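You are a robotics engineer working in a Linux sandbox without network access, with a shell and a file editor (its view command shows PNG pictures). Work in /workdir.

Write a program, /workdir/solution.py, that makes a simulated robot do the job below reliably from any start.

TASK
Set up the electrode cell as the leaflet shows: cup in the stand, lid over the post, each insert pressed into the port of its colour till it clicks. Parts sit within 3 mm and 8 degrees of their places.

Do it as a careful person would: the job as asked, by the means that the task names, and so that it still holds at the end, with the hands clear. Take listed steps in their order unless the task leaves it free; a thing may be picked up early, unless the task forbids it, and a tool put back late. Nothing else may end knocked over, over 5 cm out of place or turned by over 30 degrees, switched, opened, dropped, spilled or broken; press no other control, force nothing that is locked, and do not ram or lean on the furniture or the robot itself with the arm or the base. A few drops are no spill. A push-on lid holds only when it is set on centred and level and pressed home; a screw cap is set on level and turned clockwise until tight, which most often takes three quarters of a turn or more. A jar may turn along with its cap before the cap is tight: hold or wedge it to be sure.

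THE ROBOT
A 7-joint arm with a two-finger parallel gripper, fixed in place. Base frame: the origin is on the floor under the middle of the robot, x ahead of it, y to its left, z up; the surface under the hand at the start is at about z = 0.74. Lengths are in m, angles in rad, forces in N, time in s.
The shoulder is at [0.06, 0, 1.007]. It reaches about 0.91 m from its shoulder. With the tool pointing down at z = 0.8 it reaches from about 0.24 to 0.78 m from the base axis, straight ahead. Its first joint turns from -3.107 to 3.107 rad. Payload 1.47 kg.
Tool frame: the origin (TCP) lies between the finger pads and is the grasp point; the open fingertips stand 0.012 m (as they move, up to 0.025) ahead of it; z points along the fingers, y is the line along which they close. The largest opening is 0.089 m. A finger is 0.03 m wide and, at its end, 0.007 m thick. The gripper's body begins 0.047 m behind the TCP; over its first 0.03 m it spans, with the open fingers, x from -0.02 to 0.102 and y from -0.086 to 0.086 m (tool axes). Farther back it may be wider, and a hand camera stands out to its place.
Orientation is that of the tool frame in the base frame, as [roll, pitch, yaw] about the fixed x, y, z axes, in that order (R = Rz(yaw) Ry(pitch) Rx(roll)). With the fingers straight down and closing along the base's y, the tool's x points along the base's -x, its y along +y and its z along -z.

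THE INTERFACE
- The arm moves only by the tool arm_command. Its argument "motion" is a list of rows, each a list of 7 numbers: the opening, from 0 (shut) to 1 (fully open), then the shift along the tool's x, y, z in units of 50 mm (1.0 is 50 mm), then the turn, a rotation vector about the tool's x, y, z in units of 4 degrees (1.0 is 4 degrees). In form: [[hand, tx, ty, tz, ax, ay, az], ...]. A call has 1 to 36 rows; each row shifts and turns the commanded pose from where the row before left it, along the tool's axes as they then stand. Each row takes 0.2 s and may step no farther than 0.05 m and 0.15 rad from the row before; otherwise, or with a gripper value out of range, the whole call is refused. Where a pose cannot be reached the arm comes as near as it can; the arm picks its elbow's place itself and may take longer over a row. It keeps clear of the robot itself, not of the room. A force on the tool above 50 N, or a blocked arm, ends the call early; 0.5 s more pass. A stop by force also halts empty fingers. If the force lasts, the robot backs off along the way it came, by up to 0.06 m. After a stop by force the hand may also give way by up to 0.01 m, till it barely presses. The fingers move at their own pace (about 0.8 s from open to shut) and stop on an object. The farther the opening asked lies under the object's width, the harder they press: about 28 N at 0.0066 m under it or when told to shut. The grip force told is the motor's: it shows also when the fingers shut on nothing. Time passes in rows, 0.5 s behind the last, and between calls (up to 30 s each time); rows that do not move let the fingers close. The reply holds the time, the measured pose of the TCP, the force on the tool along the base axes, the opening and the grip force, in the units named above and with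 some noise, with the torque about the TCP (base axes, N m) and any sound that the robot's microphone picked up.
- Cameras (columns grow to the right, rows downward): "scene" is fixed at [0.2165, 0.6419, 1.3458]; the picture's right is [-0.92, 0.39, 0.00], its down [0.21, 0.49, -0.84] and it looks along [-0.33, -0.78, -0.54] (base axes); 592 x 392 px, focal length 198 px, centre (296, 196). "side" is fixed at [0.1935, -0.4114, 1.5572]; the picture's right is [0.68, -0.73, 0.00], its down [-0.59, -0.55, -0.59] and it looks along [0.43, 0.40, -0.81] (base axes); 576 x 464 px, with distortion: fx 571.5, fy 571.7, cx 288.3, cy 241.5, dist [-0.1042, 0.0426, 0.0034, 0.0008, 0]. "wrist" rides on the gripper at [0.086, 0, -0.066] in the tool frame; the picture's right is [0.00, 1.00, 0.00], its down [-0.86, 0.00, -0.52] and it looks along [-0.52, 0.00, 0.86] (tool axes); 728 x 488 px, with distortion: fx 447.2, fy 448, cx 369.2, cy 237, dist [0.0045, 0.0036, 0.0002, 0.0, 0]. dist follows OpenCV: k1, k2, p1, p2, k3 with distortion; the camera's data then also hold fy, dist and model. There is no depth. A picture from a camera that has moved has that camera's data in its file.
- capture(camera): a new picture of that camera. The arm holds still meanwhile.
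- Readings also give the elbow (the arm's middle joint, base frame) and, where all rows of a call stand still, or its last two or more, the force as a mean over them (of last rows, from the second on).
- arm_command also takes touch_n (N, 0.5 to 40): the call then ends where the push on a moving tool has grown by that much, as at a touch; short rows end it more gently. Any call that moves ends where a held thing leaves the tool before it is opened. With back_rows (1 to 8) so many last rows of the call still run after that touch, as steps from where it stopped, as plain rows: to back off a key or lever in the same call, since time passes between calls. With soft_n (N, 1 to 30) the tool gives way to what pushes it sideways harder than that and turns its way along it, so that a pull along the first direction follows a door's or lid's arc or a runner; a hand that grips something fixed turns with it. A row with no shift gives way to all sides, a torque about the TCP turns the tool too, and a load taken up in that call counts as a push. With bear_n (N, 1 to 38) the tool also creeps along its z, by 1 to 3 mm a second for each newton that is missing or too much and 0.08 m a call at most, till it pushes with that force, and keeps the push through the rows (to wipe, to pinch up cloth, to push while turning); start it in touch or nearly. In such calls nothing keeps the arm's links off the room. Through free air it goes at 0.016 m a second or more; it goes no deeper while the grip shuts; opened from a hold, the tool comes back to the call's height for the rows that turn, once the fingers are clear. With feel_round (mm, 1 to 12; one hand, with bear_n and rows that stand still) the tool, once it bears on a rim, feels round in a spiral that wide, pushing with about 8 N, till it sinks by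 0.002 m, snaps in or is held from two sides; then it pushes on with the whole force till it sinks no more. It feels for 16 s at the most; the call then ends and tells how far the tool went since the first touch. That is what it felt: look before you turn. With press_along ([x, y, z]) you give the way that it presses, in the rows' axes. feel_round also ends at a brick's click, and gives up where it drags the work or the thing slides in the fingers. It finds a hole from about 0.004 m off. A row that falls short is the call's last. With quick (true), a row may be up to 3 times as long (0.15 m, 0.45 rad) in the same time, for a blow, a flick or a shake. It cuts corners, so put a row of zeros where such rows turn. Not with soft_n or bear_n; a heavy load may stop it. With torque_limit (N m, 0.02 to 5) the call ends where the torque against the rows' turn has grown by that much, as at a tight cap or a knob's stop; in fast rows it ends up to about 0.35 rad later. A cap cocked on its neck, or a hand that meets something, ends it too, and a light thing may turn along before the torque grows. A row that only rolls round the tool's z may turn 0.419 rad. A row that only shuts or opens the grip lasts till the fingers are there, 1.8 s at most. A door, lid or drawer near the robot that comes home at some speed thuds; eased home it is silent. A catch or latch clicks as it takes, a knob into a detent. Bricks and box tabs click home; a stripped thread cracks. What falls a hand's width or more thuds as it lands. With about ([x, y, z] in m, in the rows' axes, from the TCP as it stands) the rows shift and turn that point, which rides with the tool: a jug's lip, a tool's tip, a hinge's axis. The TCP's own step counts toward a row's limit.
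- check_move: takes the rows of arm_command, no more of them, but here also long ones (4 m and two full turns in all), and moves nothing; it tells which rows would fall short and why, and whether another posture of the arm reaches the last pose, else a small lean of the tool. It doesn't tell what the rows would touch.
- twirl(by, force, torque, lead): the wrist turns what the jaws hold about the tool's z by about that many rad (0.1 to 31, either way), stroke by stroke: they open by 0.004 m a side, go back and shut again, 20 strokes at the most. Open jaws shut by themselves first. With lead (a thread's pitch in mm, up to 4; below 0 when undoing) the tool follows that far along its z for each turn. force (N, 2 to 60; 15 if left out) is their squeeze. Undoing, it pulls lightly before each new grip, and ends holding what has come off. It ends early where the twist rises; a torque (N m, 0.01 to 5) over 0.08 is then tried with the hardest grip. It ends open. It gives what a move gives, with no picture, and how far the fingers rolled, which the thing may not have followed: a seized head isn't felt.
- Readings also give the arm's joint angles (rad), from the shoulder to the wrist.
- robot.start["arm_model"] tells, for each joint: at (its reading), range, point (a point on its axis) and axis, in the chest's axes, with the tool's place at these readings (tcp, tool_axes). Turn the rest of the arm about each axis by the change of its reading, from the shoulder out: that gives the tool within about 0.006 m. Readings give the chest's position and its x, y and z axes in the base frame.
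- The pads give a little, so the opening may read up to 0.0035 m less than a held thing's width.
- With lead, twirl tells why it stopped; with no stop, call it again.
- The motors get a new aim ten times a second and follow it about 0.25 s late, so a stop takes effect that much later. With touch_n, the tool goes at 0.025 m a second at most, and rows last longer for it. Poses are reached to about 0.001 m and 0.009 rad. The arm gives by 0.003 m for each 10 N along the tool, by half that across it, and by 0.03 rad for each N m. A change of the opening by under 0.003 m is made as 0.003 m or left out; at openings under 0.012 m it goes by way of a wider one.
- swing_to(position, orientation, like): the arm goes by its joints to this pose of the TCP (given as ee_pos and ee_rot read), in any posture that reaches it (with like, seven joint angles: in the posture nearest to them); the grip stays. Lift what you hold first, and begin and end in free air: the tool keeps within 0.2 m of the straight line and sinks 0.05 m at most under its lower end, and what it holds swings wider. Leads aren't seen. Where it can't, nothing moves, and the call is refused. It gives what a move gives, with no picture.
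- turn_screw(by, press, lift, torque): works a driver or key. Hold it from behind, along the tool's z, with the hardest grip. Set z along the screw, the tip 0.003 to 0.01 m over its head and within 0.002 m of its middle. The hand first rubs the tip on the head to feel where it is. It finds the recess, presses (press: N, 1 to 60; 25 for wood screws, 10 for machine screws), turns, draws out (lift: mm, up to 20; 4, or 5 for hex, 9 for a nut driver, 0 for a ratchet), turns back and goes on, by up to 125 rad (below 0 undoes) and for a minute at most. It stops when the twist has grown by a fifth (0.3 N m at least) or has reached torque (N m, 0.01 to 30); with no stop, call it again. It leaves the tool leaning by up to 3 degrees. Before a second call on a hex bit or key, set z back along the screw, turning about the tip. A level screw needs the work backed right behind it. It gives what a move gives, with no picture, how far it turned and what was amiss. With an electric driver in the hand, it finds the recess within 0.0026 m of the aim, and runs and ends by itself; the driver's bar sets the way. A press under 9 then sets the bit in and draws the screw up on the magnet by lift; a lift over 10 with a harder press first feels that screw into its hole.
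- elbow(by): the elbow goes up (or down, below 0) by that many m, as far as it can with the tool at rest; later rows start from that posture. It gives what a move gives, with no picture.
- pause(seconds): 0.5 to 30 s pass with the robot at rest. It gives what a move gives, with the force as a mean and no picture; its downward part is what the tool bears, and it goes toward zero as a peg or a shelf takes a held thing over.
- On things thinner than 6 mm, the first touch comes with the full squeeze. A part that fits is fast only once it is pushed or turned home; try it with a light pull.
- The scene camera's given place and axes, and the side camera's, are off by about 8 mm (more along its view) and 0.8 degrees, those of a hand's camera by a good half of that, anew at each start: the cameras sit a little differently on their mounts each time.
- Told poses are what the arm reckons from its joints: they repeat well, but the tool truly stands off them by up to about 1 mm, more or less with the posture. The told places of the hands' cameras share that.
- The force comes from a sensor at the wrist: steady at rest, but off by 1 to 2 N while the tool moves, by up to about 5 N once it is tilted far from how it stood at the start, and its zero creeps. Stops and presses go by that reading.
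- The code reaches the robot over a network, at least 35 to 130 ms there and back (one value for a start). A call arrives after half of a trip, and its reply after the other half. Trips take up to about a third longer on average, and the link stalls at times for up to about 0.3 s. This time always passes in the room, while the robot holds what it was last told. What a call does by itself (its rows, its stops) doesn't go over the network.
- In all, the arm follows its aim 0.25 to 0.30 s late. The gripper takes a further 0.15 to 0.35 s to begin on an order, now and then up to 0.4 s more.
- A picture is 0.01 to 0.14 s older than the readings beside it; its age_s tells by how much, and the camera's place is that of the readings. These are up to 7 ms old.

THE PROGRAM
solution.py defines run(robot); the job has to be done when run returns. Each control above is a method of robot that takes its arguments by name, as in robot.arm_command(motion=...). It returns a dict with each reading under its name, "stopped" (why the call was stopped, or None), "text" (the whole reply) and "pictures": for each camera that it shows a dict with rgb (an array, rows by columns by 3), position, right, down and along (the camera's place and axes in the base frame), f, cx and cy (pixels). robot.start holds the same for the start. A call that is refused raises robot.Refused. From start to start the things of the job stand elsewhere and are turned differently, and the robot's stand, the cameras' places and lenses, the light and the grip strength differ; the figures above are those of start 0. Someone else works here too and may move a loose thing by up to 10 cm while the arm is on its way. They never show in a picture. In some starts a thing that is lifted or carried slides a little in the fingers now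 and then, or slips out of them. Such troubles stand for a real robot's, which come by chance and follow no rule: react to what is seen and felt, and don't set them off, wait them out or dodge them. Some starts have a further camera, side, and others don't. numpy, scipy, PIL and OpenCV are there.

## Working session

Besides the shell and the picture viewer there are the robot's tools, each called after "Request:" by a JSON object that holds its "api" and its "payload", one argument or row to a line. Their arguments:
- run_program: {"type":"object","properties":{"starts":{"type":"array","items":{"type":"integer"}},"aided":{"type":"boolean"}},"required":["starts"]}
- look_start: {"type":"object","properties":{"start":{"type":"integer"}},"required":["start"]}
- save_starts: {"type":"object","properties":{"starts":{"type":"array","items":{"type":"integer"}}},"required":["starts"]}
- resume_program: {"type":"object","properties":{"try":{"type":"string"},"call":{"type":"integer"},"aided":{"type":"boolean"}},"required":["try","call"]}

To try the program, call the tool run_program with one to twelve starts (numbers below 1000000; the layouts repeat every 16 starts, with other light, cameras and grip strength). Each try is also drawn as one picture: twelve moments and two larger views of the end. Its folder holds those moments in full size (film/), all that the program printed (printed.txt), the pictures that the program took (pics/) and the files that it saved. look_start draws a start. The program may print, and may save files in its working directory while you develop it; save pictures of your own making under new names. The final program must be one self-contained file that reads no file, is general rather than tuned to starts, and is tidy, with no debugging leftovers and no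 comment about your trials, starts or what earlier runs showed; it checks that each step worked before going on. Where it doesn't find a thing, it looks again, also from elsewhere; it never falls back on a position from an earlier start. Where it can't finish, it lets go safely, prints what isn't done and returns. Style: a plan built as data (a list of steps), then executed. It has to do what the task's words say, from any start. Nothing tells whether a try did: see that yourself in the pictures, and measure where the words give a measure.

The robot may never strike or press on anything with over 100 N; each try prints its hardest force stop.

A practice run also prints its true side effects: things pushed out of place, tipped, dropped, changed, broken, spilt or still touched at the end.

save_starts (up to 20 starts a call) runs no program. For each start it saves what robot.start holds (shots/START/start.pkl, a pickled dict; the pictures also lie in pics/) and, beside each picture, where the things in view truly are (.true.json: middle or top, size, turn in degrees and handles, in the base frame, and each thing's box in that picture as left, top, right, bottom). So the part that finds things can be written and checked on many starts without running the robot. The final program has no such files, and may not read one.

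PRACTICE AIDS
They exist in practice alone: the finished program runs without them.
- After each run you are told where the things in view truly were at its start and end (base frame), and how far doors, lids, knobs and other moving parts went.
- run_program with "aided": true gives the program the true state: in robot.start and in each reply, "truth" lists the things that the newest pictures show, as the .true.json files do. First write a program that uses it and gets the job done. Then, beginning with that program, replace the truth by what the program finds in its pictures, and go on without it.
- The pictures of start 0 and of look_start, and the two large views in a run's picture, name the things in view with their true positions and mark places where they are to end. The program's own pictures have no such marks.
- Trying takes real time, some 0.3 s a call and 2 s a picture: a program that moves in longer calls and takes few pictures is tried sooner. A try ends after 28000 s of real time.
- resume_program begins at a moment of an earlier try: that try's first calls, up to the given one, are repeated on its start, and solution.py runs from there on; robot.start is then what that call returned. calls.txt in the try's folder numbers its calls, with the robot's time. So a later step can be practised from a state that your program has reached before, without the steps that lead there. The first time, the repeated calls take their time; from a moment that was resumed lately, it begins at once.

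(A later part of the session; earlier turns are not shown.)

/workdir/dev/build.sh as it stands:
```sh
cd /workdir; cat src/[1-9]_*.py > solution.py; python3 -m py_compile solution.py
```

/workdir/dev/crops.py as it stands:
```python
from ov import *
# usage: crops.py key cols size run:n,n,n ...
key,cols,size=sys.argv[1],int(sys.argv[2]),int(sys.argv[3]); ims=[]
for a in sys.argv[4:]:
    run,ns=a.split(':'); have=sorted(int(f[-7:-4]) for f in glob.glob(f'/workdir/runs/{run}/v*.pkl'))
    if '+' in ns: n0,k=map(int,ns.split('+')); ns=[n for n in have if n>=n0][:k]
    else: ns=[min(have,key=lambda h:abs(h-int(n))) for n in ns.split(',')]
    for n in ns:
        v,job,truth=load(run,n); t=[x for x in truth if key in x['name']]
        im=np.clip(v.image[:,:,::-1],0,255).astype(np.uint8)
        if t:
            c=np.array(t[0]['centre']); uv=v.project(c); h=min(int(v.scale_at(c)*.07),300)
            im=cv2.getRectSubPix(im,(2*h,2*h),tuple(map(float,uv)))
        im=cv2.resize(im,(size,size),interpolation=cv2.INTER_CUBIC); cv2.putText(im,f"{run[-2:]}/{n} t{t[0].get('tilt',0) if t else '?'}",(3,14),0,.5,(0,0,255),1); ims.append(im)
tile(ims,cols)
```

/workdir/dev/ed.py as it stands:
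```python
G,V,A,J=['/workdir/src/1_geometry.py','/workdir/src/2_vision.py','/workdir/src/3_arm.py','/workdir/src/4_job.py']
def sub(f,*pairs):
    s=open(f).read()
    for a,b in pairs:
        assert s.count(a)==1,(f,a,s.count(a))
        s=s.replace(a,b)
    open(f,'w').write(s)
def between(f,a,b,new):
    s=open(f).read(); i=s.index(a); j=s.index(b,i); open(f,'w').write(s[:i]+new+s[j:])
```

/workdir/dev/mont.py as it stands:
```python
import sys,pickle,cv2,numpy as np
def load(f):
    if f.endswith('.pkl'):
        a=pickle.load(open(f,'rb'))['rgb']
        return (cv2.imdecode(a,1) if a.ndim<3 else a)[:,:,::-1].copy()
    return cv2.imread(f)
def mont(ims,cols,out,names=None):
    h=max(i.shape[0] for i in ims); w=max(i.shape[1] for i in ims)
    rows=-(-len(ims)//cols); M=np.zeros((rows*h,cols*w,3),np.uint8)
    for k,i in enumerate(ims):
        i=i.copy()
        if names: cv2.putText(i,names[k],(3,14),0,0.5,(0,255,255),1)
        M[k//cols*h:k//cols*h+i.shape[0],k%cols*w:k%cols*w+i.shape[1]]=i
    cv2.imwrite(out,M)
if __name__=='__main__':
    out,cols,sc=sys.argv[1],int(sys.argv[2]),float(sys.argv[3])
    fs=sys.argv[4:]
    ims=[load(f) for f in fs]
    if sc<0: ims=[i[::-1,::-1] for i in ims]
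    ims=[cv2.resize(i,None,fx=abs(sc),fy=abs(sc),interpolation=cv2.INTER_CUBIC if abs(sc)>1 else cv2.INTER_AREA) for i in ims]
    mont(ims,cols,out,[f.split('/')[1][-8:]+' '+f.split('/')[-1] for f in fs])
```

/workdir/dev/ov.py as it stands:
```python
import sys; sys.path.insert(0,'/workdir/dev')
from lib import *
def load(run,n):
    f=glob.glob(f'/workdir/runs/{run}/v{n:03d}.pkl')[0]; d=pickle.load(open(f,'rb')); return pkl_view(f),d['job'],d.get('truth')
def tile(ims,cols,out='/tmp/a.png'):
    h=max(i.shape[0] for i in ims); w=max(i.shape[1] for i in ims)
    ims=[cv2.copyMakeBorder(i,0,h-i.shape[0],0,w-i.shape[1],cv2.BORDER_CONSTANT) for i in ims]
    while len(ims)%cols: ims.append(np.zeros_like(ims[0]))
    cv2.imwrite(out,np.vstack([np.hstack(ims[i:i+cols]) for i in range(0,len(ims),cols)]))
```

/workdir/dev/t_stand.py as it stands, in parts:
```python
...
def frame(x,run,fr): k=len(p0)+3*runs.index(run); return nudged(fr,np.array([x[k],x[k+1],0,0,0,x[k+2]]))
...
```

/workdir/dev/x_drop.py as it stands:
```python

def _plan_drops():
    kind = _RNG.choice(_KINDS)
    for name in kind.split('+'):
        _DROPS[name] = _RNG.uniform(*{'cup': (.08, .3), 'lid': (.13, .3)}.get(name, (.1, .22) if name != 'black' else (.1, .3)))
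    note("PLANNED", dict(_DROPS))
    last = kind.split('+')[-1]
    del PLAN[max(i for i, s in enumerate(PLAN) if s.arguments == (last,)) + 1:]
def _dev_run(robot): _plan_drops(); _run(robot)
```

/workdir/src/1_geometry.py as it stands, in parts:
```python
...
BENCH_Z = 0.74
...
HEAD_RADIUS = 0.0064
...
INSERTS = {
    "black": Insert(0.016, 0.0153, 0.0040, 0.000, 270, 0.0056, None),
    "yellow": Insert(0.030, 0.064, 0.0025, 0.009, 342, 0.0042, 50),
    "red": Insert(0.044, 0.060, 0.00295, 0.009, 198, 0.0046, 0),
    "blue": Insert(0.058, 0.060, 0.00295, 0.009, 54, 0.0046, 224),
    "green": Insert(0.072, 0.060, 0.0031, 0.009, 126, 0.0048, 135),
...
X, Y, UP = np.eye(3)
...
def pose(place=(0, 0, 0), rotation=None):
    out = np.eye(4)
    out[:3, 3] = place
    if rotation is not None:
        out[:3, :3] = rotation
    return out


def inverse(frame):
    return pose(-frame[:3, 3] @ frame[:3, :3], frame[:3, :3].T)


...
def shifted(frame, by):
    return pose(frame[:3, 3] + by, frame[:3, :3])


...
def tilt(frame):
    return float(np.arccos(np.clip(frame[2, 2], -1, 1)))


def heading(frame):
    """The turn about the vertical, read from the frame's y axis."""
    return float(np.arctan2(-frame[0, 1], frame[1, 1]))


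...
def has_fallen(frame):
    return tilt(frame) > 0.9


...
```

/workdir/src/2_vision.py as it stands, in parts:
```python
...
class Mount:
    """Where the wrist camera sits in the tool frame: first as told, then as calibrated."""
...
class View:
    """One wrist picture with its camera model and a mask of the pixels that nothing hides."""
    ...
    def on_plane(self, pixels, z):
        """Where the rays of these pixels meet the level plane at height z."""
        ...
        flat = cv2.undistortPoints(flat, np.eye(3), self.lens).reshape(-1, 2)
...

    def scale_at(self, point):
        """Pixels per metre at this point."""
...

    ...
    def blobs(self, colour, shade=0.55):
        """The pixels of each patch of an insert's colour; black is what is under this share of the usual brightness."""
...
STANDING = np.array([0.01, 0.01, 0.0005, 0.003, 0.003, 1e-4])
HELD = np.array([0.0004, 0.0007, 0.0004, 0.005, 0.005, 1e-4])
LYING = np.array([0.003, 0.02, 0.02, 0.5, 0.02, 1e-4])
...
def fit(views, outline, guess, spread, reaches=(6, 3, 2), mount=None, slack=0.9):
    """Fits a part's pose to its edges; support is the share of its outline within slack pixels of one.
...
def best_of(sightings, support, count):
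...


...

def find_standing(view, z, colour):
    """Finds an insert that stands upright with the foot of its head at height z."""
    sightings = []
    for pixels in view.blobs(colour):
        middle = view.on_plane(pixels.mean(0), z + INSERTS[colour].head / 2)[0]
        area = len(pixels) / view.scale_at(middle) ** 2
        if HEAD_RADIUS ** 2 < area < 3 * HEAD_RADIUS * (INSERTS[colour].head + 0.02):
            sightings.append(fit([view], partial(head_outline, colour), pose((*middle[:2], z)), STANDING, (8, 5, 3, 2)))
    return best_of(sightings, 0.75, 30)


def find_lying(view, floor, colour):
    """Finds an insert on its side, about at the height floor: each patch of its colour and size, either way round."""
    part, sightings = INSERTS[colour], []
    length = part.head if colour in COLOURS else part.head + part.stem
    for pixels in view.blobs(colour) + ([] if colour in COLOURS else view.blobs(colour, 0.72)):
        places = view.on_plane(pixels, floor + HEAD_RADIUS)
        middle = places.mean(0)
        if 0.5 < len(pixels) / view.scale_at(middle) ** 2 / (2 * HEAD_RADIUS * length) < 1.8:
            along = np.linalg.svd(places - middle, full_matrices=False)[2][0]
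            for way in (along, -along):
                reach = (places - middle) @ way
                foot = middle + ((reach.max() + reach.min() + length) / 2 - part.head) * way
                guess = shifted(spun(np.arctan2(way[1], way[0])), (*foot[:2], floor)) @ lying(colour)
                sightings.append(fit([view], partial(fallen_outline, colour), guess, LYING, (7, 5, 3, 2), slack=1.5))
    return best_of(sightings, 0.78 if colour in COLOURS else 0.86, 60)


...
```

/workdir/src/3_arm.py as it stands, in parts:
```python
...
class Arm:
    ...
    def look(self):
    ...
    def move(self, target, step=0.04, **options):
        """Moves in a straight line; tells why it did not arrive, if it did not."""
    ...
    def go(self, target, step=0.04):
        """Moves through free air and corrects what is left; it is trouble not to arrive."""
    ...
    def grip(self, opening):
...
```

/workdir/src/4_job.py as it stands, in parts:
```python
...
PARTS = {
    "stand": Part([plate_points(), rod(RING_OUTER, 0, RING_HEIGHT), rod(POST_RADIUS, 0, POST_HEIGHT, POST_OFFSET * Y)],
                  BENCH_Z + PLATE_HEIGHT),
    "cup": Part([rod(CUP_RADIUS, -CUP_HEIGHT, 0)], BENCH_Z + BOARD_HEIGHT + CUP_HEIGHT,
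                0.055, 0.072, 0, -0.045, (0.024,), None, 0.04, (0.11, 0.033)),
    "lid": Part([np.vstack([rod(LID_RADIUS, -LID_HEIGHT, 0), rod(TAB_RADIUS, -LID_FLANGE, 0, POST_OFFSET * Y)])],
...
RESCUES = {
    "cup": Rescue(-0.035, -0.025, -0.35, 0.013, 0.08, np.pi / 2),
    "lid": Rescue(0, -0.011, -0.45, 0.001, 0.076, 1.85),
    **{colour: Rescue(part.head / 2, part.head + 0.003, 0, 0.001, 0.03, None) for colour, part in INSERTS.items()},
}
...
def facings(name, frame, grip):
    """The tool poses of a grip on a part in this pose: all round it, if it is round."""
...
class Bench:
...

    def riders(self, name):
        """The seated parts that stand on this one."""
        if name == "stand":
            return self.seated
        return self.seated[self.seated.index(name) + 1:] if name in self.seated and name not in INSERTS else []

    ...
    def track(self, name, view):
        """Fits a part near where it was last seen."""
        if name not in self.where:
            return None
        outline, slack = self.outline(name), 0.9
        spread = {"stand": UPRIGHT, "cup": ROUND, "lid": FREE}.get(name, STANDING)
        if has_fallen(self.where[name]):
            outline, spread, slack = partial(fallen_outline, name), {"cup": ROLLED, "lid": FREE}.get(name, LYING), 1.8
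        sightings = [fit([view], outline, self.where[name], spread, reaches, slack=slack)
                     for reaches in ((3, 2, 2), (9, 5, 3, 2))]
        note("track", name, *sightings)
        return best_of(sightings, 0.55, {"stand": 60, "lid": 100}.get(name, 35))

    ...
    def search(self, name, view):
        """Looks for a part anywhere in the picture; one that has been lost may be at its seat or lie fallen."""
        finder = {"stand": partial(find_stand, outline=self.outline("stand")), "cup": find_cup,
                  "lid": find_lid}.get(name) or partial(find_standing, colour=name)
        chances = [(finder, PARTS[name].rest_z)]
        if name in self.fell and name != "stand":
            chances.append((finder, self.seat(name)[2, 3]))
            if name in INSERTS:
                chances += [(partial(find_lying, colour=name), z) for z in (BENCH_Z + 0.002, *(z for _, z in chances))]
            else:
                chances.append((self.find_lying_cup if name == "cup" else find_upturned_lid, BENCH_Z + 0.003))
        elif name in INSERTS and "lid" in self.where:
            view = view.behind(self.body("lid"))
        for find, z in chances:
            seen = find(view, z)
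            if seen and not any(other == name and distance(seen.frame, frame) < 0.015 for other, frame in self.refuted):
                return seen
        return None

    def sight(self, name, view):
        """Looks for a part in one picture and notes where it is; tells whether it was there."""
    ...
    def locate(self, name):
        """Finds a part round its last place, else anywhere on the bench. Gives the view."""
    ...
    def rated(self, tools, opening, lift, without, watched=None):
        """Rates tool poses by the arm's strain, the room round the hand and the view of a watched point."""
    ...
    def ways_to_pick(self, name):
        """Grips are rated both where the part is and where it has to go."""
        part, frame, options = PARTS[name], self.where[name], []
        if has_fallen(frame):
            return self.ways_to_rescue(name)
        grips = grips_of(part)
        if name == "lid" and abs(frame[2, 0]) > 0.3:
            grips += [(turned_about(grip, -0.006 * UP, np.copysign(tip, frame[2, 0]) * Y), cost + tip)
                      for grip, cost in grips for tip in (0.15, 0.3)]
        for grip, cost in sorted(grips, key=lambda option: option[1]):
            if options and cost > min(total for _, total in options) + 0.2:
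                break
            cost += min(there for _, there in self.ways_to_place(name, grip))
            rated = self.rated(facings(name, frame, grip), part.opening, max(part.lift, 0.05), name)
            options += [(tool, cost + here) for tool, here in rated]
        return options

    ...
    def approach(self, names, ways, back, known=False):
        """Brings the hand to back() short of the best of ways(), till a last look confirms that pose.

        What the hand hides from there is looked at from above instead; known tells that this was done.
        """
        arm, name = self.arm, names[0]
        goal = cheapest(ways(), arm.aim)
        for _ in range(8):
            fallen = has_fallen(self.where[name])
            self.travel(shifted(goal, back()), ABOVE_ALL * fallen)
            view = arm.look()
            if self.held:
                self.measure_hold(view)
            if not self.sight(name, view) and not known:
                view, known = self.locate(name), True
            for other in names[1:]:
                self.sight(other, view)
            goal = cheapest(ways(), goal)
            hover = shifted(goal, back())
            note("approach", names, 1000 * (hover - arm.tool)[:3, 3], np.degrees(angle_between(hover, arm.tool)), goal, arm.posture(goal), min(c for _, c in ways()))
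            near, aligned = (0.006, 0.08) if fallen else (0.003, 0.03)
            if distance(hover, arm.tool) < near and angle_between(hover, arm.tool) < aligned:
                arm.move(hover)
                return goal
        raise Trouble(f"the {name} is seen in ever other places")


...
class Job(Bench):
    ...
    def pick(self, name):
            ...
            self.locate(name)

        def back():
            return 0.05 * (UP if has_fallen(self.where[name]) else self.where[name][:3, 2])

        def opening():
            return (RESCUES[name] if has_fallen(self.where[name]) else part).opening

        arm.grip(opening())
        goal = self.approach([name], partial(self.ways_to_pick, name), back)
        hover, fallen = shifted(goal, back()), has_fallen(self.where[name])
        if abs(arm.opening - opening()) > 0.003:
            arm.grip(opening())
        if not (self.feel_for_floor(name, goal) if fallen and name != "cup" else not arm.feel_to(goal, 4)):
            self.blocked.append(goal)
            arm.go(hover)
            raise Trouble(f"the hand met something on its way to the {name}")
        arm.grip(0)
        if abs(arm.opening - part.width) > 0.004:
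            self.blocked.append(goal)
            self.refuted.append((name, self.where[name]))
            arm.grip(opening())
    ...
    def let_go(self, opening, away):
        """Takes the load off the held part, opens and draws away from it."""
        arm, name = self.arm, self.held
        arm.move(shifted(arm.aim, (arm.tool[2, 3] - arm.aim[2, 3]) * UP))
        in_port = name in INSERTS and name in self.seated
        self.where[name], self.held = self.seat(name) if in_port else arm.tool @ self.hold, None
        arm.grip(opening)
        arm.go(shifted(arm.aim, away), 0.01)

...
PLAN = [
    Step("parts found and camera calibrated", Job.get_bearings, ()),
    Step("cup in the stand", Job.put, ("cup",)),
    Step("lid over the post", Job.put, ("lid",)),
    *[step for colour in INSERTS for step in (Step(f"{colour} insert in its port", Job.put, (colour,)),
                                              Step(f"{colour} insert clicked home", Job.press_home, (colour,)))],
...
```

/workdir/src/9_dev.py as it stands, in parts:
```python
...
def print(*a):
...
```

```bash
cd /workdir; awk -F'[#. ]+' '{n=$2+0} n>=64 && n<=130' runs/018_start200/notes.txt | cut -c1-230; cd dev; python3 crops.py lid 6 250 018_start200:64+12
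```

```text
  .64 t106.4 arm_c 21  p[0.6439, 0.2339, 0.888] F[-0.02, 0.25, 0.41] w0.072 g0.0 j7 2.224 
  .65 t110.2 arm_c 16 ['touch_n=8'] p[0.6441, 0.2342, 0.8244] F[-0.09, 0.05, 0.28] w0.072 g0.1 j7 2.183 
#66 track lid [643.9 234.2 767.5] h-30.4 z[-0.001 -0.004] s0.98/346 [643.9 234.2 767.5] h-30.4 z[-0.001 -0.004] s0.98/346
#66 approach ['lid'] (-0.26 -0.19 -0.67) 0.379 [643.9 234.2 773.7] h59.6 z[0.001 0.004] (0.10 2.48 0.87) 0.259
  .67 t111.7 arm_c 3  p[0.644, 0.2342, 0.8243] F[-0.14, -0.01, 0.29] w0.072 g0.0 j7 2.183 
  .68 t115.3 arm_c 15 ['touch_n=4'] p[0.6436, 0.2343, 0.7742] F[-0.04, 0.01, 0.27] w0.072 g0.1 j7 2.162 
  .69 t117.1 arm_c 3  p[0.644, 0.2341, 0.7745] F[-0.3, -0.08, 0.53] w0.0579 g28.0 j7 2.155 
  .70 t119.3 arm_c 7  p[0.6435, 0.2341, 0.8143] F[-0.17, 0.05, -0.39] w0.0579 g27.5 j7 2.176 
#71 hold lid moved (0.14 -0.66 -0.07) (0.15 -0.048 -0.23) [0.6 -0.1 7.1] h90.1 z[0.002 0.004] s0.99/295
  .72 t121.0 arm_c 6  p[0.6436, 0.2339, 0.8981] F[0.0, 0.1, 0.5] w0.0 g22.0 j7 2.222 {'stopped in row 5': 'the held thing left the tool; the commanded pose is now the measured o'}
#72 >>> lid over the post: the hand was stopped on its way: stopped in row 5: the held thing left the tool; the commanded pose is now the measured one
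  .73 t126.0 arm_c 22  p[0.598, 0.2183, 1.0549] F[-0.11, 0.02, 0.34] w0.0 g22.9 j7 -0.002 
  .74 t127.2 arm_c 3  p[0.598, 0.2183, 1.0549] F[-0.15, 0.07, 0.13] w0.0 g23.2 j7 -0.002 
  .75 t129.5 arm_c 3  p[0.5985, 0.2181, 1.0543] F[-0.11, 0.0, 0.36] w0.089 g0.1 j7 -0.01 
#76 search lid [701.6 322.6 741.8] h22.7 z[-0.001 -0.011] s1.00/202
  .77 t131.8 arm_c 3  p[0.5984, 0.2181, 1.0543] F[-0.12, -0.07, 0.42] w0.0755 g0.0 j7 -0.01 
  .78 t135.5 arm_c 15  p[0.6992, 0.3212, 0.9649] F[-0.05, 0.17, 0.35] w0.0755 g0.0 j7 1.478 
  .79 t142.5 arm_c 32 ['touch_n=8'] p[0.6995, 0.3221, 0.8193] F[-0.15, 0.15, 0.41] w0.0755 g0.0 j7 1.433 
#80 track lid [702.1 323.5 740.5] h22.9 z[0.001 0.004] s0.97/202 [702.1 323.5 740.5] h22.9 z[0.001 0.004] s0.97/202
#80 approach ['lid'] (0.34 0.39 -1.42) 0.706 [699.8 322.5 767.9] h112.9 z[0.139 0.062] (0.045 1.65 0.84) 0.450
  .81 t143.8 arm_c 3  p[0.6997, 0.3227, 0.8178] F[-0.15, 0.07, 0.35] w0.0755 g0.1 j7 1.426 
  .82 t148.0 arm_c 24 ['touch_n=3'] p[0.7003, 0.3234, 0.7722] F[-0.1, 0.5, 1.1] w0.0762 g0.3 j7 1.419 {'stopped in row 18': 'the force on the tool changed by as much as was asked; the commanded p'}
#82 floor lid True 9.614 (-0.10 0.50 1.10)
  .83 t149.2 arm_c 3  p[0.7, 0.3233, 0.7774] F[-0.18, 0.07, 0.24] w0.0755 g0.1 j7 1.417 
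  .84 t152.3 arm_c 3  p[0.7007, 0.3232, 0.7793] F[-0.48, -0.09, 2.7] w0.0096 g27.9 j7 1.417 
  .85 t154.5 arm_c 3  p[0.7002, 0.3236, 0.7774] F[-0.32, -0.09, 1.95] w0.0762 g0.1 j7 1.419 
  .86 t155.9 arm_c 4  p[0.7, 0.3232, 0.8178] F[-0.19, -0.15, 0.49] w0.0762 g0.1 j7 1.431 
#86 >>> lid over the post: the fingers did not close on the lid
  .87 t157.1 arm_c 3  p[0.7, 0.3232, 0.8176] F[-0.13, 0.09, 0.35] w0.0762 g0.0 j7 1.431 
  .88 t159.0 arm_c 6  p[0.7007, 0.3228, 0.9635] F[-0.61, -0.04, 0.64] w0.0762 g0.1 j7 1.499 
  .89 t165.0 arm_c 27  p[0.7005, 0.321, 0.966] F[-0.35, 0.16, 0.46] w0.0762 g0.0 j7 -1.566 
  .90 t171.6 arm_c 30 ['touch_n=8'] p[0.7012, 0.3214, 0.8275] F[-0.15, 0.18, 0.37] w0.0762 g0.1 j7 -1.583 
#91 track lid [706.4 321.4 742.4] h23.6 z[0.127 0.013] s0.10/202 [703.5 318.4 746.4] h25.5 z[-0.093 -0.387] s0.13/202
#91 search lid [718.1 330.8 740.3] h25.0 z[0.004 0.000] s0.99/202
#91 approach ['lid'] (14.60 8.33 -9.85) 6.740 [715.8 329.7 767.7] h-65.0 z[0.140 0.063] (0.028 -1.53 0.91) 0.476
  .92 t173.9 arm_c 6  p[0.6997, 0.3212, 0.9646] F[-0.51, 0.23, 0.7] w0.0762 g0.0 j7 -1.553 
  .93 t175.4 arm_c 4  p[0.7143, 0.3293, 0.9671] F[-0.15, 0.17, 0.39] w0.0762 g0.1 j7 -1.553 
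  .94 t182.4 arm_c 32 ['touch_n=8'] p[0.7162, 0.3301, 0.8172] F[-0.28, 0.18, 0.4] w0.0762 g0.0 j7 -1.543 
#95 track lid [717.9 330.7 740.2] h25.0 z[0.004 0.002] s0.96/202 [717.9 330.7 740.2] h25.0 z[0.004 0.002] s0.96/202
#95 approach ['lid'] (-0.58 -0.43 0.36) 0.550 [715.6 329.7 767.6] h-65.0 z[0.139 0.065] (0.028 -1.54 0.91) 0.473
  .96 t183.8 arm_c 3  p[0.7164, 0.3301, 0.8174] F[-0.27, 0.25, 0.44] w0.0762 g0.1 j7 -1.548 
  .97 t188.5 arm_c 24 ['touch_n=3'] p[0.7158, 0.3294, 0.7641] F[0.1, 0.3, 1.2] w0.0762 g0.0 j7 -1.546 {'stopped in row 21': 'the force on the tool changed by as much as was asked; the commanded p'}
#97 floor lid True 2.051 (0.10 0.30 1.20)
  .98 t189.7 arm_c 3  p[0.7156, 0.329, 0.7691] F[-0.37, 0.2, 0.39] w0.0762 g0.1 j7 -1.545 
  .99 t191.5 arm_c 3  p[0.7151, 0.3292, 0.7707] F[-0.06, -0.05, 1.77] w0.0541 g27.4 j7 -1.543 
  .100 t193.5 arm_c 7  p[0.7148, 0.3291, 0.8094] F[-0.3, 0.15, -0.38] w0.0541 g27.6 j7 -1.541 
  .101 t195.3 arm_c 6  p[0.7137, 0.3292, 0.909] F[-0.4, 0.12, -0.1] w0.0541 g28.0 j7 -1.539 
  .102 t199.4 arm_c 17  p[0.3438, 0.3031, 0.9077] F[-0.37, -0.05, -0.31] w0.0541 g27.6 j7 -1.616 
  .103 t205.2 arm_c 26 ['touch_n=8'] p[0.3441, 0.3037, 0.7889] F[-0.2, 0.19, -0.4] w0.0541 g27.6 j7 -1.513 
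  .104 t207.5 arm_c 13 ['touch_n=3'] p[0.345, 0.304, 0.7702] F[-0.1, 0.2, 0.5] w0.0541 g27.3 j7 -1.489 {'stopped in row 9': 'the force on the tool changed by as much as was asked; the commanded p'}
#104 set down lid (1.34 0.10 1.92) (0.35 -1.56 0.24)
  .105 t208.7 arm_c 3  p[0.345, 0.304, 0.7703] F[-0.15, 0.06, 0.38] w0.0541 g27.4 j7 -1.489 
  .106 t210.5 arm_c 3  p[0.3443, 0.303, 0.7703] F[-0.15, 0.08, 0.33] w0.0762 g0.1 j7 -1.489 
  .107 t212.8 arm_c 8  p[0.338, 0.2966, 0.8297] F[-0.36, 0.05, 0.43] w0.0762 g0.0 j7 -1.59 
  .108 t214.0 arm_c 3  p[0.338, 0.2967, 0.8296] F[-0.27, 0.02, 0.26] w0.0762 g0.1 j7 -1.59 
  .109 t215.8 arm_c 6  p[0.3374, 0.297, 0.9636] F[-0.54, -0.19, 0.62] w0.0762 g0.0 j7 -1.635 
  .110 t221.8 arm_c 27  p[0.3449, 0.3098, 0.9627] F[-0.13, 0.11, 0.44] w0.0762 g0.0 j7 1.124 
  .111 t228.6 arm_c 31 ['touch_n=8'] p[0.3459, 0.3094, 0.8198] F[-0.17, 0.11, 0.32] w0.0762 g0.0 j7 0.979 
#112 track lid [347.9 308.6 743.0] h46.6 z[-0.074 0.082] s0.02/202 [347.3 304.7 746.2] h46.2 z[-0.308 -0.049] s0.02/202
#112 search lid [338.4 258.2 739.4] h47.2 z[-0.002 0.005] s0.92/202
#112 approach ['lid'] (-10.34 -48.65 -3.50) 0.703 [335.6 260.7 766.3] h137.2 z[-0.321 0.300] (0.31 0.62 0.49) 0
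  .113 t231.1 arm_c 6  p[0.3462, 0.309, 0.9629] F[-0.7, -0.03, 0.45] w0.0762 g0.1 j7 1.122 
  .114 t232.6 arm_c 4  p[0.3357, 0.2611, 0.9617] F[-0.44, -0.15, 0.3] w0.0762 g0.1 j7 1.018 
  .115 t239.6 arm_c 32 ['touch_n=8'] p[0.335, 0.2621, 0.8156] F[0.0, 0.05, 0.3] w0.0762 g0.0 j7 0.857 
  .116 t240.8 arm_c 3  p[0.3359, 0.2602, 0.8169] F[-0.27, 0.16, 0.27] w0.0762 g0.0 j7 0.855 
#117 track lid [338.4 258.1 740.0] h47.3 z[-0.001 0.004] s0.91/202 [338.4 258.1 740.0] h47.3 z[-0.001 0.004] s0.91/202
#117 approach ['lid'] (-0.33 0.43 -0.06) 0.196 [335.6 260.6 766.8] h137.3 z[-0.320 0.299] (0.31 0.62 0.49) 0
  .118 t242.1 arm_c 3  p[0.3358, 0.2602, 0.8169] F[-0.25, 0.16, 0.23] w0.0762 g0.1 j7 0.855 
  .119 t246.7 arm_c 24 ['touch_n=3'] p[0.3356, 0.2605, 0.7623] F[-0.3, 0.0, 1.0] w0.0762 g0.3 j7 0.78 {'stopped in row 20': 'the force on the tool changed by as much as was asked; the commanded p'}
#119 floor lid True 0.565 (-0.30 0.000 1.00)
  .120 t247.9 arm_c 3  p[0.3353, 0.2605, 0.7677] F[-0.3, 0.15, 0.25] w0.0762 g0.0 j7 0.787 
  .121 t249.8 arm_c 3  p[0.3352, 0.2604, 0.7677] F[-0.23, 0.12, 0.34] w0.0579 g27.1 j7 0.787 
  .122 t251.8 arm_c 7  p[0.3353, 0.2608, 0.8068] F[-0.18, 0.11, -0.41] w0.0579 g27.5 j7 0.843 
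  .123 t254.2 arm_c 9  p[0.3355, 0.261, 0.9739] F[-0.54, 0.21, -0.38] w0.0579 g27.7 j7 1.035 
  .124 t258.2 arm_c 17  p[0.329, 0.3255, 0.9901] F[-0.21, -0.05, -0.04] w0.0579 g27.7 j7 2.581 
  .125 t264.9 arm_c 36 ['touch_n=8'] p[0.328, 0.3258, 0.8381] F[-0.3, 0.0, 0.9] w0.0464 g1.0 j7 2.859 {'stopped in row 32': 'the held thing left the tool; the commanded pose is now the measured o'}
#125 >>> lid over the post: the hand was stopped on its way: stopped in row 32: the held thing left the tool; the commanded pose is now the measured one
  .126 t266.7 arm_c 6  p[0.3281, 0.3255, 0.9776] F[-0.37, -0.13, 0.9] w0.0 g22.8 j7 2.609 {'heard': 'thud'}
  .127 t270.8 arm_c 17  p[0.2956, 0.2911, 1.0551] F[-0.3, 0.04, 0.52] w0.0 g22.8 j7 0.047 
  .128 t272.0 arm_c 3  p[0.2956, 0.2912, 1.055] F[-0.11, 0.2, 0.31] w0.0 g22.8 j7 0.049 
  .129 t274.2 arm_c 3  p[0.2954, 0.2907, 1.0542] F[-0.19, 0.19, 0.28] w0.089 g0.0 j7 0.049 
#130 search lid None
```

View /tmp/a.png

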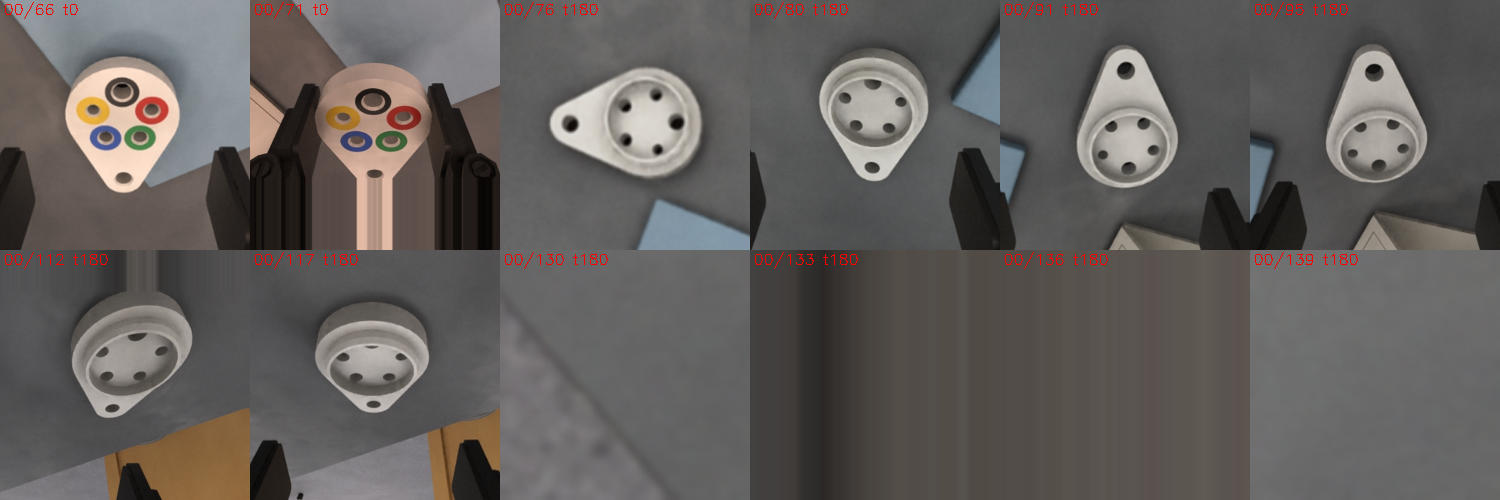

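```bash
cd /workdir; cat runs/017_start201/pics/316_wrist.json | head -c 900; echo; cat > dev/s_.py <<'E'
from ov import *
def jview(f):
    d=json.load(open(f+'.json')); d['rgb']=cv2.imread(f+'.png')[:,:,::-1]
    cam=pose(d['position'],np.column_stack([d[k] for k in ('right','down','along')]))
    seat=pose([.086,0,-.066],np.column_stack([[0,1,0],[-.855,0,-.519],[-.519,0,.855]]))
    tool=cam@inverse(seat); m=Mount(d,tool); return View(d,m,tool,0.03)
for run,ns in [('017_start201',[303,312,316,320,326,329,338,343,384]),('017_start200',[258,267,271,276,322,325,333,337,341])]:
    for n in ns:
        v=jview(f'/workdir/runs/{run}/pics/{n}_wrist'); o=f"{n} tool {np.round(v.tool[:3,3]*1000)} h{np.degrees(heading(v.tool)):.0f} z{np.round(v.tool[:2,2],2)}"
        for c in ('blue','green'):
            s=find_standing(v,.8155,c); o+=f" {c} {np.round(s.frame[:2,3]*1000) if s else None}"
        print(o)
E
cd dev; python3 s_.py; sed -n 268,300p ../runs/017_start201/calls.txt | tr '\n' ';'
```

```text
{"position": [0.6971, -0.1006, 0.9981], "right": [0.8654, -0.501, 0.0029], "down": [-0.43, -0.7398, 0.5175], "along": [-0.2571, -0.449, -0.8557], "f": 447.2, "cx": 369.2, "cy": 237.0, "fy": 448.0, "dist": [0.0045, 0.0036, 0.0002, 0.0, 0], "model": "radial", "age_s": 0.123}
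303 tool [ 669. -174.  931.] h105 z[-0. -0.] blue [ 669. -170.] green [ 677. -135.]
312 tool [ 626. -159. 1060.] h164 z[ 0.42 -0.12] blue None green None
316 tool [ 654. -175.  932.] h-120 z[0. 0.] blue [ 669. -171.] green [ 676. -136.]
320 tool [ 670. -170.  932.] h-120 z[ 0.01 -0.01] blue None green None
326 tool [ 628. -157. 1059.] h164 z[ 0.42 -0.12] blue [ 658. -206.] green [ 672. -173.]
329 tool [ 660. -208.  932.] h-120 z[0. 0.] blue None green [ 683. -188.]
338 tool [ 660. -208.  932.] h165 z[ 0. -0.] blue [ 666. -214.] green None
343 tool [ 669. -217.  931.] h165 z[-0.  0.] blue [ 666. -214.] green None
384 tool [ 676. -138.  949.] h-150 z[-0.  0.] blue None green [ 682. -185.]
258 tool [ 583. -187.  932.] h-90 z[0. 0.] blue None green None
267 tool [ 540. -169. 1055.] h160 z[ 0.41 -0.15] blue None green None
271 tool [ 572. -180.  932.] h75 z[-0. -0.] blue None green None
276 tool [ 584. -199.  932.] h75 z[-0. -0.] blue [ 589. -194.] green None
322 tool [ 581. -152.  950.] h60 z[-0.  0.] blue None green None
325 tool [ 588. -163.  949.] h60 z[-0.  0.] blue None green None
333 tool [ 543. -147. 1054.] h163 z[ 0.42 -0.13] blue None green None
337 tool [ 653.  -57. 1032.] h-123 z[-0.06 -0.08] blue None green [ 578. -162.]
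341 tool [ 584. -159.  950.] h-120 z[ 0. -0.] blue None green [ 578. -163.]
268 454.9 s arm_command;269 457.2 s arm_command;270 457.4 s capture;271 459.7 s arm_command;272 463.4 s arm_command;273 464.9 s arm_command;274 465.0 s capture;275 466.8 s arm_command;276 468.1 s arm_command;277 469.6 s arm_command;278 469.9 s capture;279 471.4 s arm_command;280 474.6 s arm_command;281 475.9 s arm_command;282 478.0 s arm_command;283 478.2 s capture;284 481.9 s arm_command;285 483.2 s arm_command;286 483.3 s capture;287 485.1 s arm_command;288 487.4 s arm_command;289 489.9 s arm_command;290 491.2 s arm_command;291 492.4 s arm_command;292 494.1 s arm_command;293 497.4 s arm_command;294 498.9 s arm_command;295 499.0 s capture;296 500.8 s arm_command;297 502.0 s arm_command;298 503.5 s arm_command;299 503.7 s capture;300 505.4 s arm_command;
```

```bash
cd /workdir/runs/017_start201/pics; python3 ../../../dev/mont.py /tmp/a.png 2 1 ./../312/../pics/312_wrist.png 2>/dev/null; python3 - <<'E'
import cv2,numpy as np
I=[cv2.imread(f'{n}_wrist.png') for n in (312,316,320,326)]
cv2.imwrite('/tmp/a.png',np.vstack([np.hstack(I[:2]),np.hstack(I[2:])]))
E
cat > /workdir/solution.py <<'E'
def run(robot):
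    s = robot.start
    print({k: s[k] for k in ("t", "ee_pos", "ee_rot", "force", "grip_width", "joint angles", "elbow") if k in s})
    r = robot.capture(camera="scene")
    for t in r.get("truth", []):
        if any(k in t["name"] for k in ("holder", "reference", "working")):
            print(t)
    raise SystemExit
E
```

```text
(no output)
```

View /tmp/a.png

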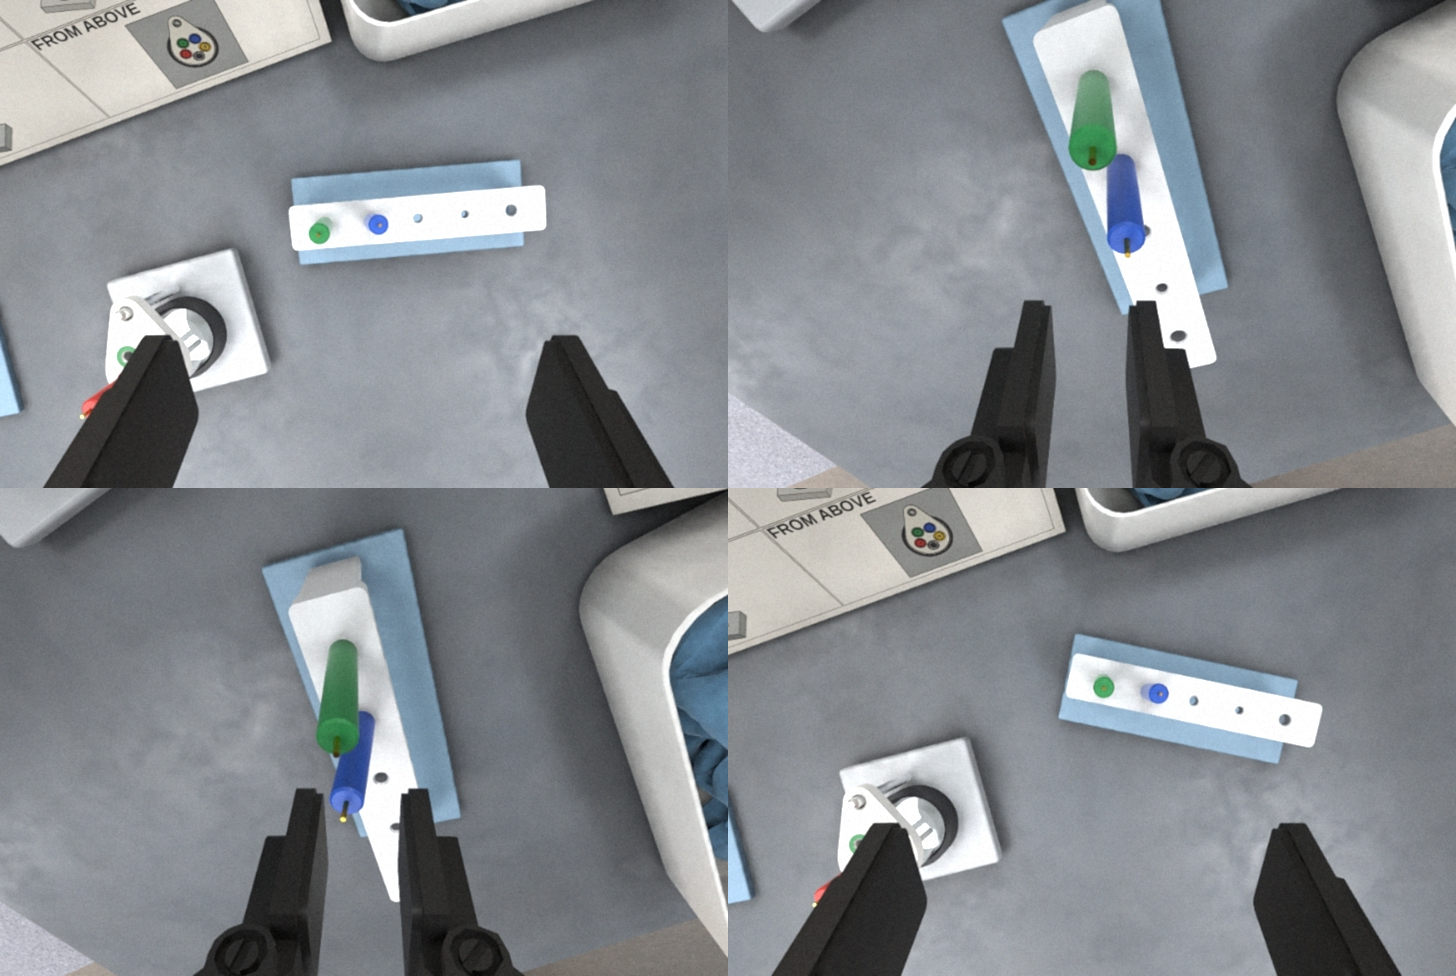

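Request:
{"api": "resume_program", "payload": {
  "try": "017_start201",
  "call": 274,
  "aided": true
}}

```text
start 201: the program ran to its end; ended at 465 s after 1 calls; force stops 0; side effects: none; picture: runs/019_start201/film.png
truly, at the start (base frame, m): cell stand middle [0.604, 0.017, 0.797], turned -91.0 degrees; glass cell cup middle [0.663, 0.363, 0.783], turned 66.0 degrees; cell lid middle [0.651, 0.196, 0.758], turned -44.0 degrees; port stopper middle [0.647, -0.28, 0.816], turned -102.0 degrees; gas inlet tube middle [0.654, -0.245, 0.803], turned -102.0 degrees; counter electrode middle [0.662, -0.209, 0.812], turned -102.0 degrees; reference electrode middle [0.669, -0.174, 0.819], turned -102.0 degrees; working electrode middle [0.677, -0.139, 0.826], turned -102.0 degrees; cell parts board middle [0.631, 0.293, 0.744], turned -95.0 degrees
truly, at the end (base frame, m): cell stand middle [0.604, 0.017, 0.797], turned -91.0 degrees; glass cell cup middle [0.599, 0.017, 0.797], turned 90.0 degrees; cell lid middle [0.611, 0.016, 0.834], turned -89.0 degrees; port stopper middle [0.583, 0.016, 0.844], turned -102.0 degrees; gas inlet tube middle [0.594, 0.001, 0.832], turned -72.0 degrees; counter electrode middle [0.594, 0.031, 0.841], turned -70.0 degrees; reference electrode middle [0.673, -0.169, 0.827], turned -65.0 degrees; working electrode middle [0.679, -0.134, 0.827], turned 140.0 degrees; electrode holder middle [0.665, -0.204, 0.778], turned -101.0 degrees; blue scrub top middle [0.897, -0.332, 0.788], its own corners (two of the hem, then the upper outer ends) [[0.803, -0.341, 0.747], [0.907, -0.313, 0.746], [0.816, -0.462, 0.756], [0.828, -0.273, 0.745]], the middle of its top edge [1.007, -0.365, 0.749],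 12% lying open; cell leaflet middle [0.898, 0.034, 0.873], turned -86.0 degrees; laundry basket middle [0.905, -0.355, 0.785], turned -90.0 degrees
{'t': 465.0, 'ee_pos': [0.6543, -0.1759, 0.9327], 'ee_rot': [3.14, 0.0, 1.047], 'force': [0.4, -0.1, -0.3], 'grip_width': 0.0204, 'joint angles': [0.005, 0.574, -0.403, 1.396, 0.23, 1.216, -1.466], 'elbow': [0.26, -0.019, 1.2273]}
{'name': 'reference electrode', 'centre': [0.672, -0.17, 0.82], 'size': [0.013, 0.013, 0.127], 'yaw': -68.0, 'tilt': 5, 'foot_top_z': [0.756, 0.884]}
{'name': 'working electrode', 'centre': [0.68, -0.134, 0.827], 'size': [0.013, 0.013, 0.141], 'yaw': 132.0, 'tilt': 1, 'foot_top_z': [0.756, 0.897]}
{'name': 'electrode holder', 'centre': [0.666, -0.204, 0.778], 'size': [0.21, 0.08, 0.076], 'yaw': -101.0, 'tilt': 0, 'foot_top_z': [0.74, 0.816]}
```

```bash
cd /workdir; cat > /tmp/e.py <<'E'
import sys; sys.path.insert(0,'/workdir/dev')
from ed import *
between(V,'def find_standing','def find_lying(','''def find_standing(view, z, colour, spread=STANDING):
    """Finds an insert that stands in a hole with the foot of its head at height z; any sway is left out of its pose."""
    sightings = []
    for pixels in view.blobs(colour):
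        middle = view.on_plane(pixels.mean(0), z + INSERTS[colour].head / 2)[0]
        area = len(pixels) / view.scale_at(middle) ** 2
        if HEAD_RADIUS ** 2 < area < 3 * HEAD_RADIUS * (INSERTS[colour].head + 0.02):
            seen = fit([view], partial(head_outline, colour), pose((*middle[:2], z)), spread, (8, 5, 3, 2))
            if tilt(seen.frame) < 0.2:
                sightings.append(seen._replace(frame=pose(seen.frame[:3, 3])))
    return best_of(sightings, 0.75, 30)


''')
sub(V,('HELD = np','SWAYING = np.array([0.01, 0.01, 0.002, 0.04, 0.04, 1e-4])\nHELD = np'))
E
python3 /tmp/e.py; cat > dev/jv.py <<'E'
from ov import *
def jview(f,op=0.03):
    d=json.load(open(f+'.json')); d['rgb']=cv2.imread(f+'.png')[:,:,::-1]
    cam=pose(d['position'],np.column_stack([d[k] for k in ('right','down','along')]))
    seat=pose([.086,0,-.066],np.column_stack([[0,1,0],[-.855,0,-.519],[-.519,0,.855]]))
    tool=cam@inverse(seat); m=Mount(d,tool); return View(d,m,tool,op)
E
cat > dev/s_.py <<'E'
from jv import *
for run,ns in [('017_start201',[303,312,316,320,326,329,338,343,384]),('017_start200',[258,267,271,276,322,325,333,337,341])]:
    for n in ns:
        v=jview(f'/workdir/runs/{run}/pics/{n}_wrist'); o=f"{n}"
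        for c in ('blue','green'):
          for sp in (STANDING,SWAYING):
            s=find_standing(v,.8155,c,sp); o+=f" | {c[0]} {(np.round(s.frame[:3,3]*1000),round(s.support,2)) if s else None}"
        print(o.replace('array',''))
E
cd dev; python3 s_.py
```

```text
303 | b (([ 669., -170.,  813.]), 0.97) | b (([ 669., -169.,  811.]), 1.0) | g (([ 677., -135.,  815.]), 0.83) | g (([ 677., -133.,  812.]), 0.94)
312 | b None | b (([ 653., -173.,  815.]), 1.0) | g None | g (([ 660., -134.,  813.]), 0.9)
316 | b (([ 669., -171.,  815.]), 0.84) | b (([ 668., -172.,  812.]), 0.95) | g (([ 676., -136.,  814.]), 1.0) | g None
320 | b None | b None | g None | g (([ 668., -155.,  815.]), 0.75)
326 | b (([ 658., -206.,  815.]), 0.94) | b (([ 658., -206.,  813.]), 0.96) | g (([ 672., -173.,  815.]), 1.0) | g (([ 672., -173.,  814.]), 1.0)
329 | b None | b None | g (([ 683., -188.,  814.]), 0.78) | g (([ 683., -189.,  813.]), 1.0)
338 | b (([ 666., -214.,  814.]), 0.92) | b (([ 665., -214.,  811.]), 0.89) | g None | g None
343 | b (([ 666., -214.,  813.]), 0.88) | b (([ 665., -214.,  811.]), 0.87) | g None | g None
384 | b None | b None | g (([ 682., -185.,  814.]), 0.8) | g (([ 682., -186.,  813.]), 0.79)
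258 | b None | b None | g None | g None
267 | b None | b None | g None | g None
271 | b None | b None | g None | g (([ 593., -157.,  810.]), 0.8)
276 | b (([ 589., -194.,  815.]), 0.75) | b (([ 589., -192.,  810.]), 1.0) | g None | g None
322 | b None | b None | g None | g (([ 594., -157.,  809.]), 0.83)
325 | b None | b None | g None | g (([ 594., -157.,  810.]), 0.83)
333 | b None | b None | g None | g None
337 | b None | b None | g (([ 578., -162.,  815.]), 0.79) | g (([ 577., -163.,  813.]), 0.97)
341 | b None | b None | g (([ 578., -163.,  815.]), 0.77) | g (([ 577., -164.,  811.]), 0.81)
```

```bash
cd /workdir; cat > /tmp/e.py <<'E'
import sys; sys.path.insert(0,'/workdir/dev')
from ed import *
sub(V,('0.002, 0.04, 0.04, 1e-4])','0.002, 0.07, 0.07, 1e-4])'),('if tilt(seen.frame) < 0.2:','if tilt(seen.frame) < 0.25:'))
sub(J,('''                chances += [(partial(find_lying, colour=name), z) for z in (BENCH_Z + 0.002, *(z for _, z in chances))]
''','''                floors = [BENCH_Z + 0.002] + [z for _, z in chances]
                chances.insert(1, (partial(finder, spread=SWAYING), PARTS[name].rest_z))
                chances += [(partial(find_lying, colour=name), z) for z in floors]
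'''),
('''    def riders(self, name):''','''    def opening_for(self, name):
        """How far the jaws open round a part: wider round an insert that has dropped back and may sway."""
        if has_fallen(self.where[name]):
            return RESCUES[name].opening
        return PARTS[name].opening + 0.016 * (name in INSERTS and name in self.fell)

    def riders(self, name):'''),
('rated = self.rated(facings(name, frame, grip), part.opening, max','rated = self.rated(facings(name, frame, grip), self.opening_for(name), max'),
('''        if name not in self.where:
            self.locate(name)

        def back():''','''        if name not in self.where and not self.sight(name, arm.look()):
            self.locate(name)

        def back():'''),
('''        def opening():
            return (RESCUES[name] if has_fallen(self.where[name]) else part).opening

        arm.grip(opening())
''','''        arm.grip(self.opening_for(name))
'''),
('''        hover, fallen = shifted(goal, back()), has_fallen(self.where[name])
        if abs(arm.opening - opening()) > 0.003:
            arm.grip(opening())
''','''        hover, fallen, opening = shifted(goal, back()), has_fallen(self.where[name]), self.opening_for(name)
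        if abs(arm.opening - opening) > 0.003:
            arm.grip(opening)
'''),
('''            arm.grip(opening())
            arm.go(hover)''','''            arm.grip(opening)
            arm.go(hover)'''),
('(0.006, 0.08) if fallen else','(0.006, 0.08) if name in self.fell and not self.held else'))
E
python3 /tmp/e.py; grep -n "def approach" -A32 src/4_job.py | head -40
```

```text
408:    def approach(self, names, ways, back, known=False):
409-        """Brings the hand to back() short of the best of ways(), till a last look confirms that pose.
410-
411-        What the hand hides from there is looked at from above instead; known tells that this was done.
412-        """
413-        arm, name = self.arm, names[0]
414-        goal = cheapest(ways(), arm.aim)
415-        for _ in range(8):
416-            fallen = has_fallen(self.where[name])
417-            self.travel(shifted(goal, back()), ABOVE_ALL * fallen)
418-            view = arm.look()
419-            if self.held:
420-                self.measure_hold(view)
421-            if not self.sight(name, view) and not known:
422-                view, known = self.locate(name), True
423-            for other in names[1:]:
424-                self.sight(other, view)
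425-            goal = cheapest(ways(), goal)
426-            hover = shifted(goal, back())
427-            note("approach", names, 1000 * (hover - arm.tool)[:3, 3], np.degrees(angle_between(hover, arm.tool)), goal, arm.posture(goal), min(c for _, c in ways()))
428-            near, aligned = (0.006, 0.08) if name in self.fell and not self.held else (0.003, 0.03)
429-            if distance(hover, arm.tool) < near and angle_between(hover, arm.tool) < aligned:
430-                arm.move(hover)
431-                return goal
432-        raise Trouble(f"the {name} is seen in ever other places")
433-
434-
435-# ---------------------------------------------------------------- the job
436-
437-# Views of the lid for calibration: yaw, lean, range and how far beside the lid the camera aims.
438-CALIBRATION_VIEWS = [(0, 0.3, 0.3, 0.13), (1.3, 0.65, 0.23, 0), (2.2, -0.2, 0.24, 0), (0, 0.6, 0.23, 0),
439-                     (0, 0.05, 0.22, 0), (-2.2, -0.2, 0.24, 0), (-1.3, 0.65, 0.23, 0), (0, 0.3, 0.3, -0.13)]
440-# Where a part is tried in turn when it does not go in: ahead of its seat and aside, as the jaws face.
```

```bash
cd /workdir; cat > /tmp/e.py <<'E'
import sys; sys.path.insert(0,'/workdir/dev')
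from ed import *
sub(J,('''        if name not in self.where and not self.sight(name, arm.look()):
            self.locate(name)

        def back():''','''        if name in INSERTS and name not in self.where:
            arm.move(shifted(arm.aim, 0.04 * UP))
            self.sight(name, arm.look())
        if name not in self.where:
            self.locate(name)

        def back():'''))
E
python3 /tmp/e.py; sh dev/build.sh; cat dev/x_drop.py >> solution.py; echo "_KINDS=['black','yellow','yellow','red']" >> solution.py; python3 - <<'E'
import re
s=open('/workdir/solution.py').read()
s=s.replace("    del PLAN[max(i for i, s in enumerate(PLAN) if s.arguments == (last,)) + 1:]","    del PLAN[max(i for i, s in enumerate(PLAN) if s.arguments == (last,)) + 1:]")
open('/workdir/solution.py','w').write(s)
E
```

```text
(no output)
```

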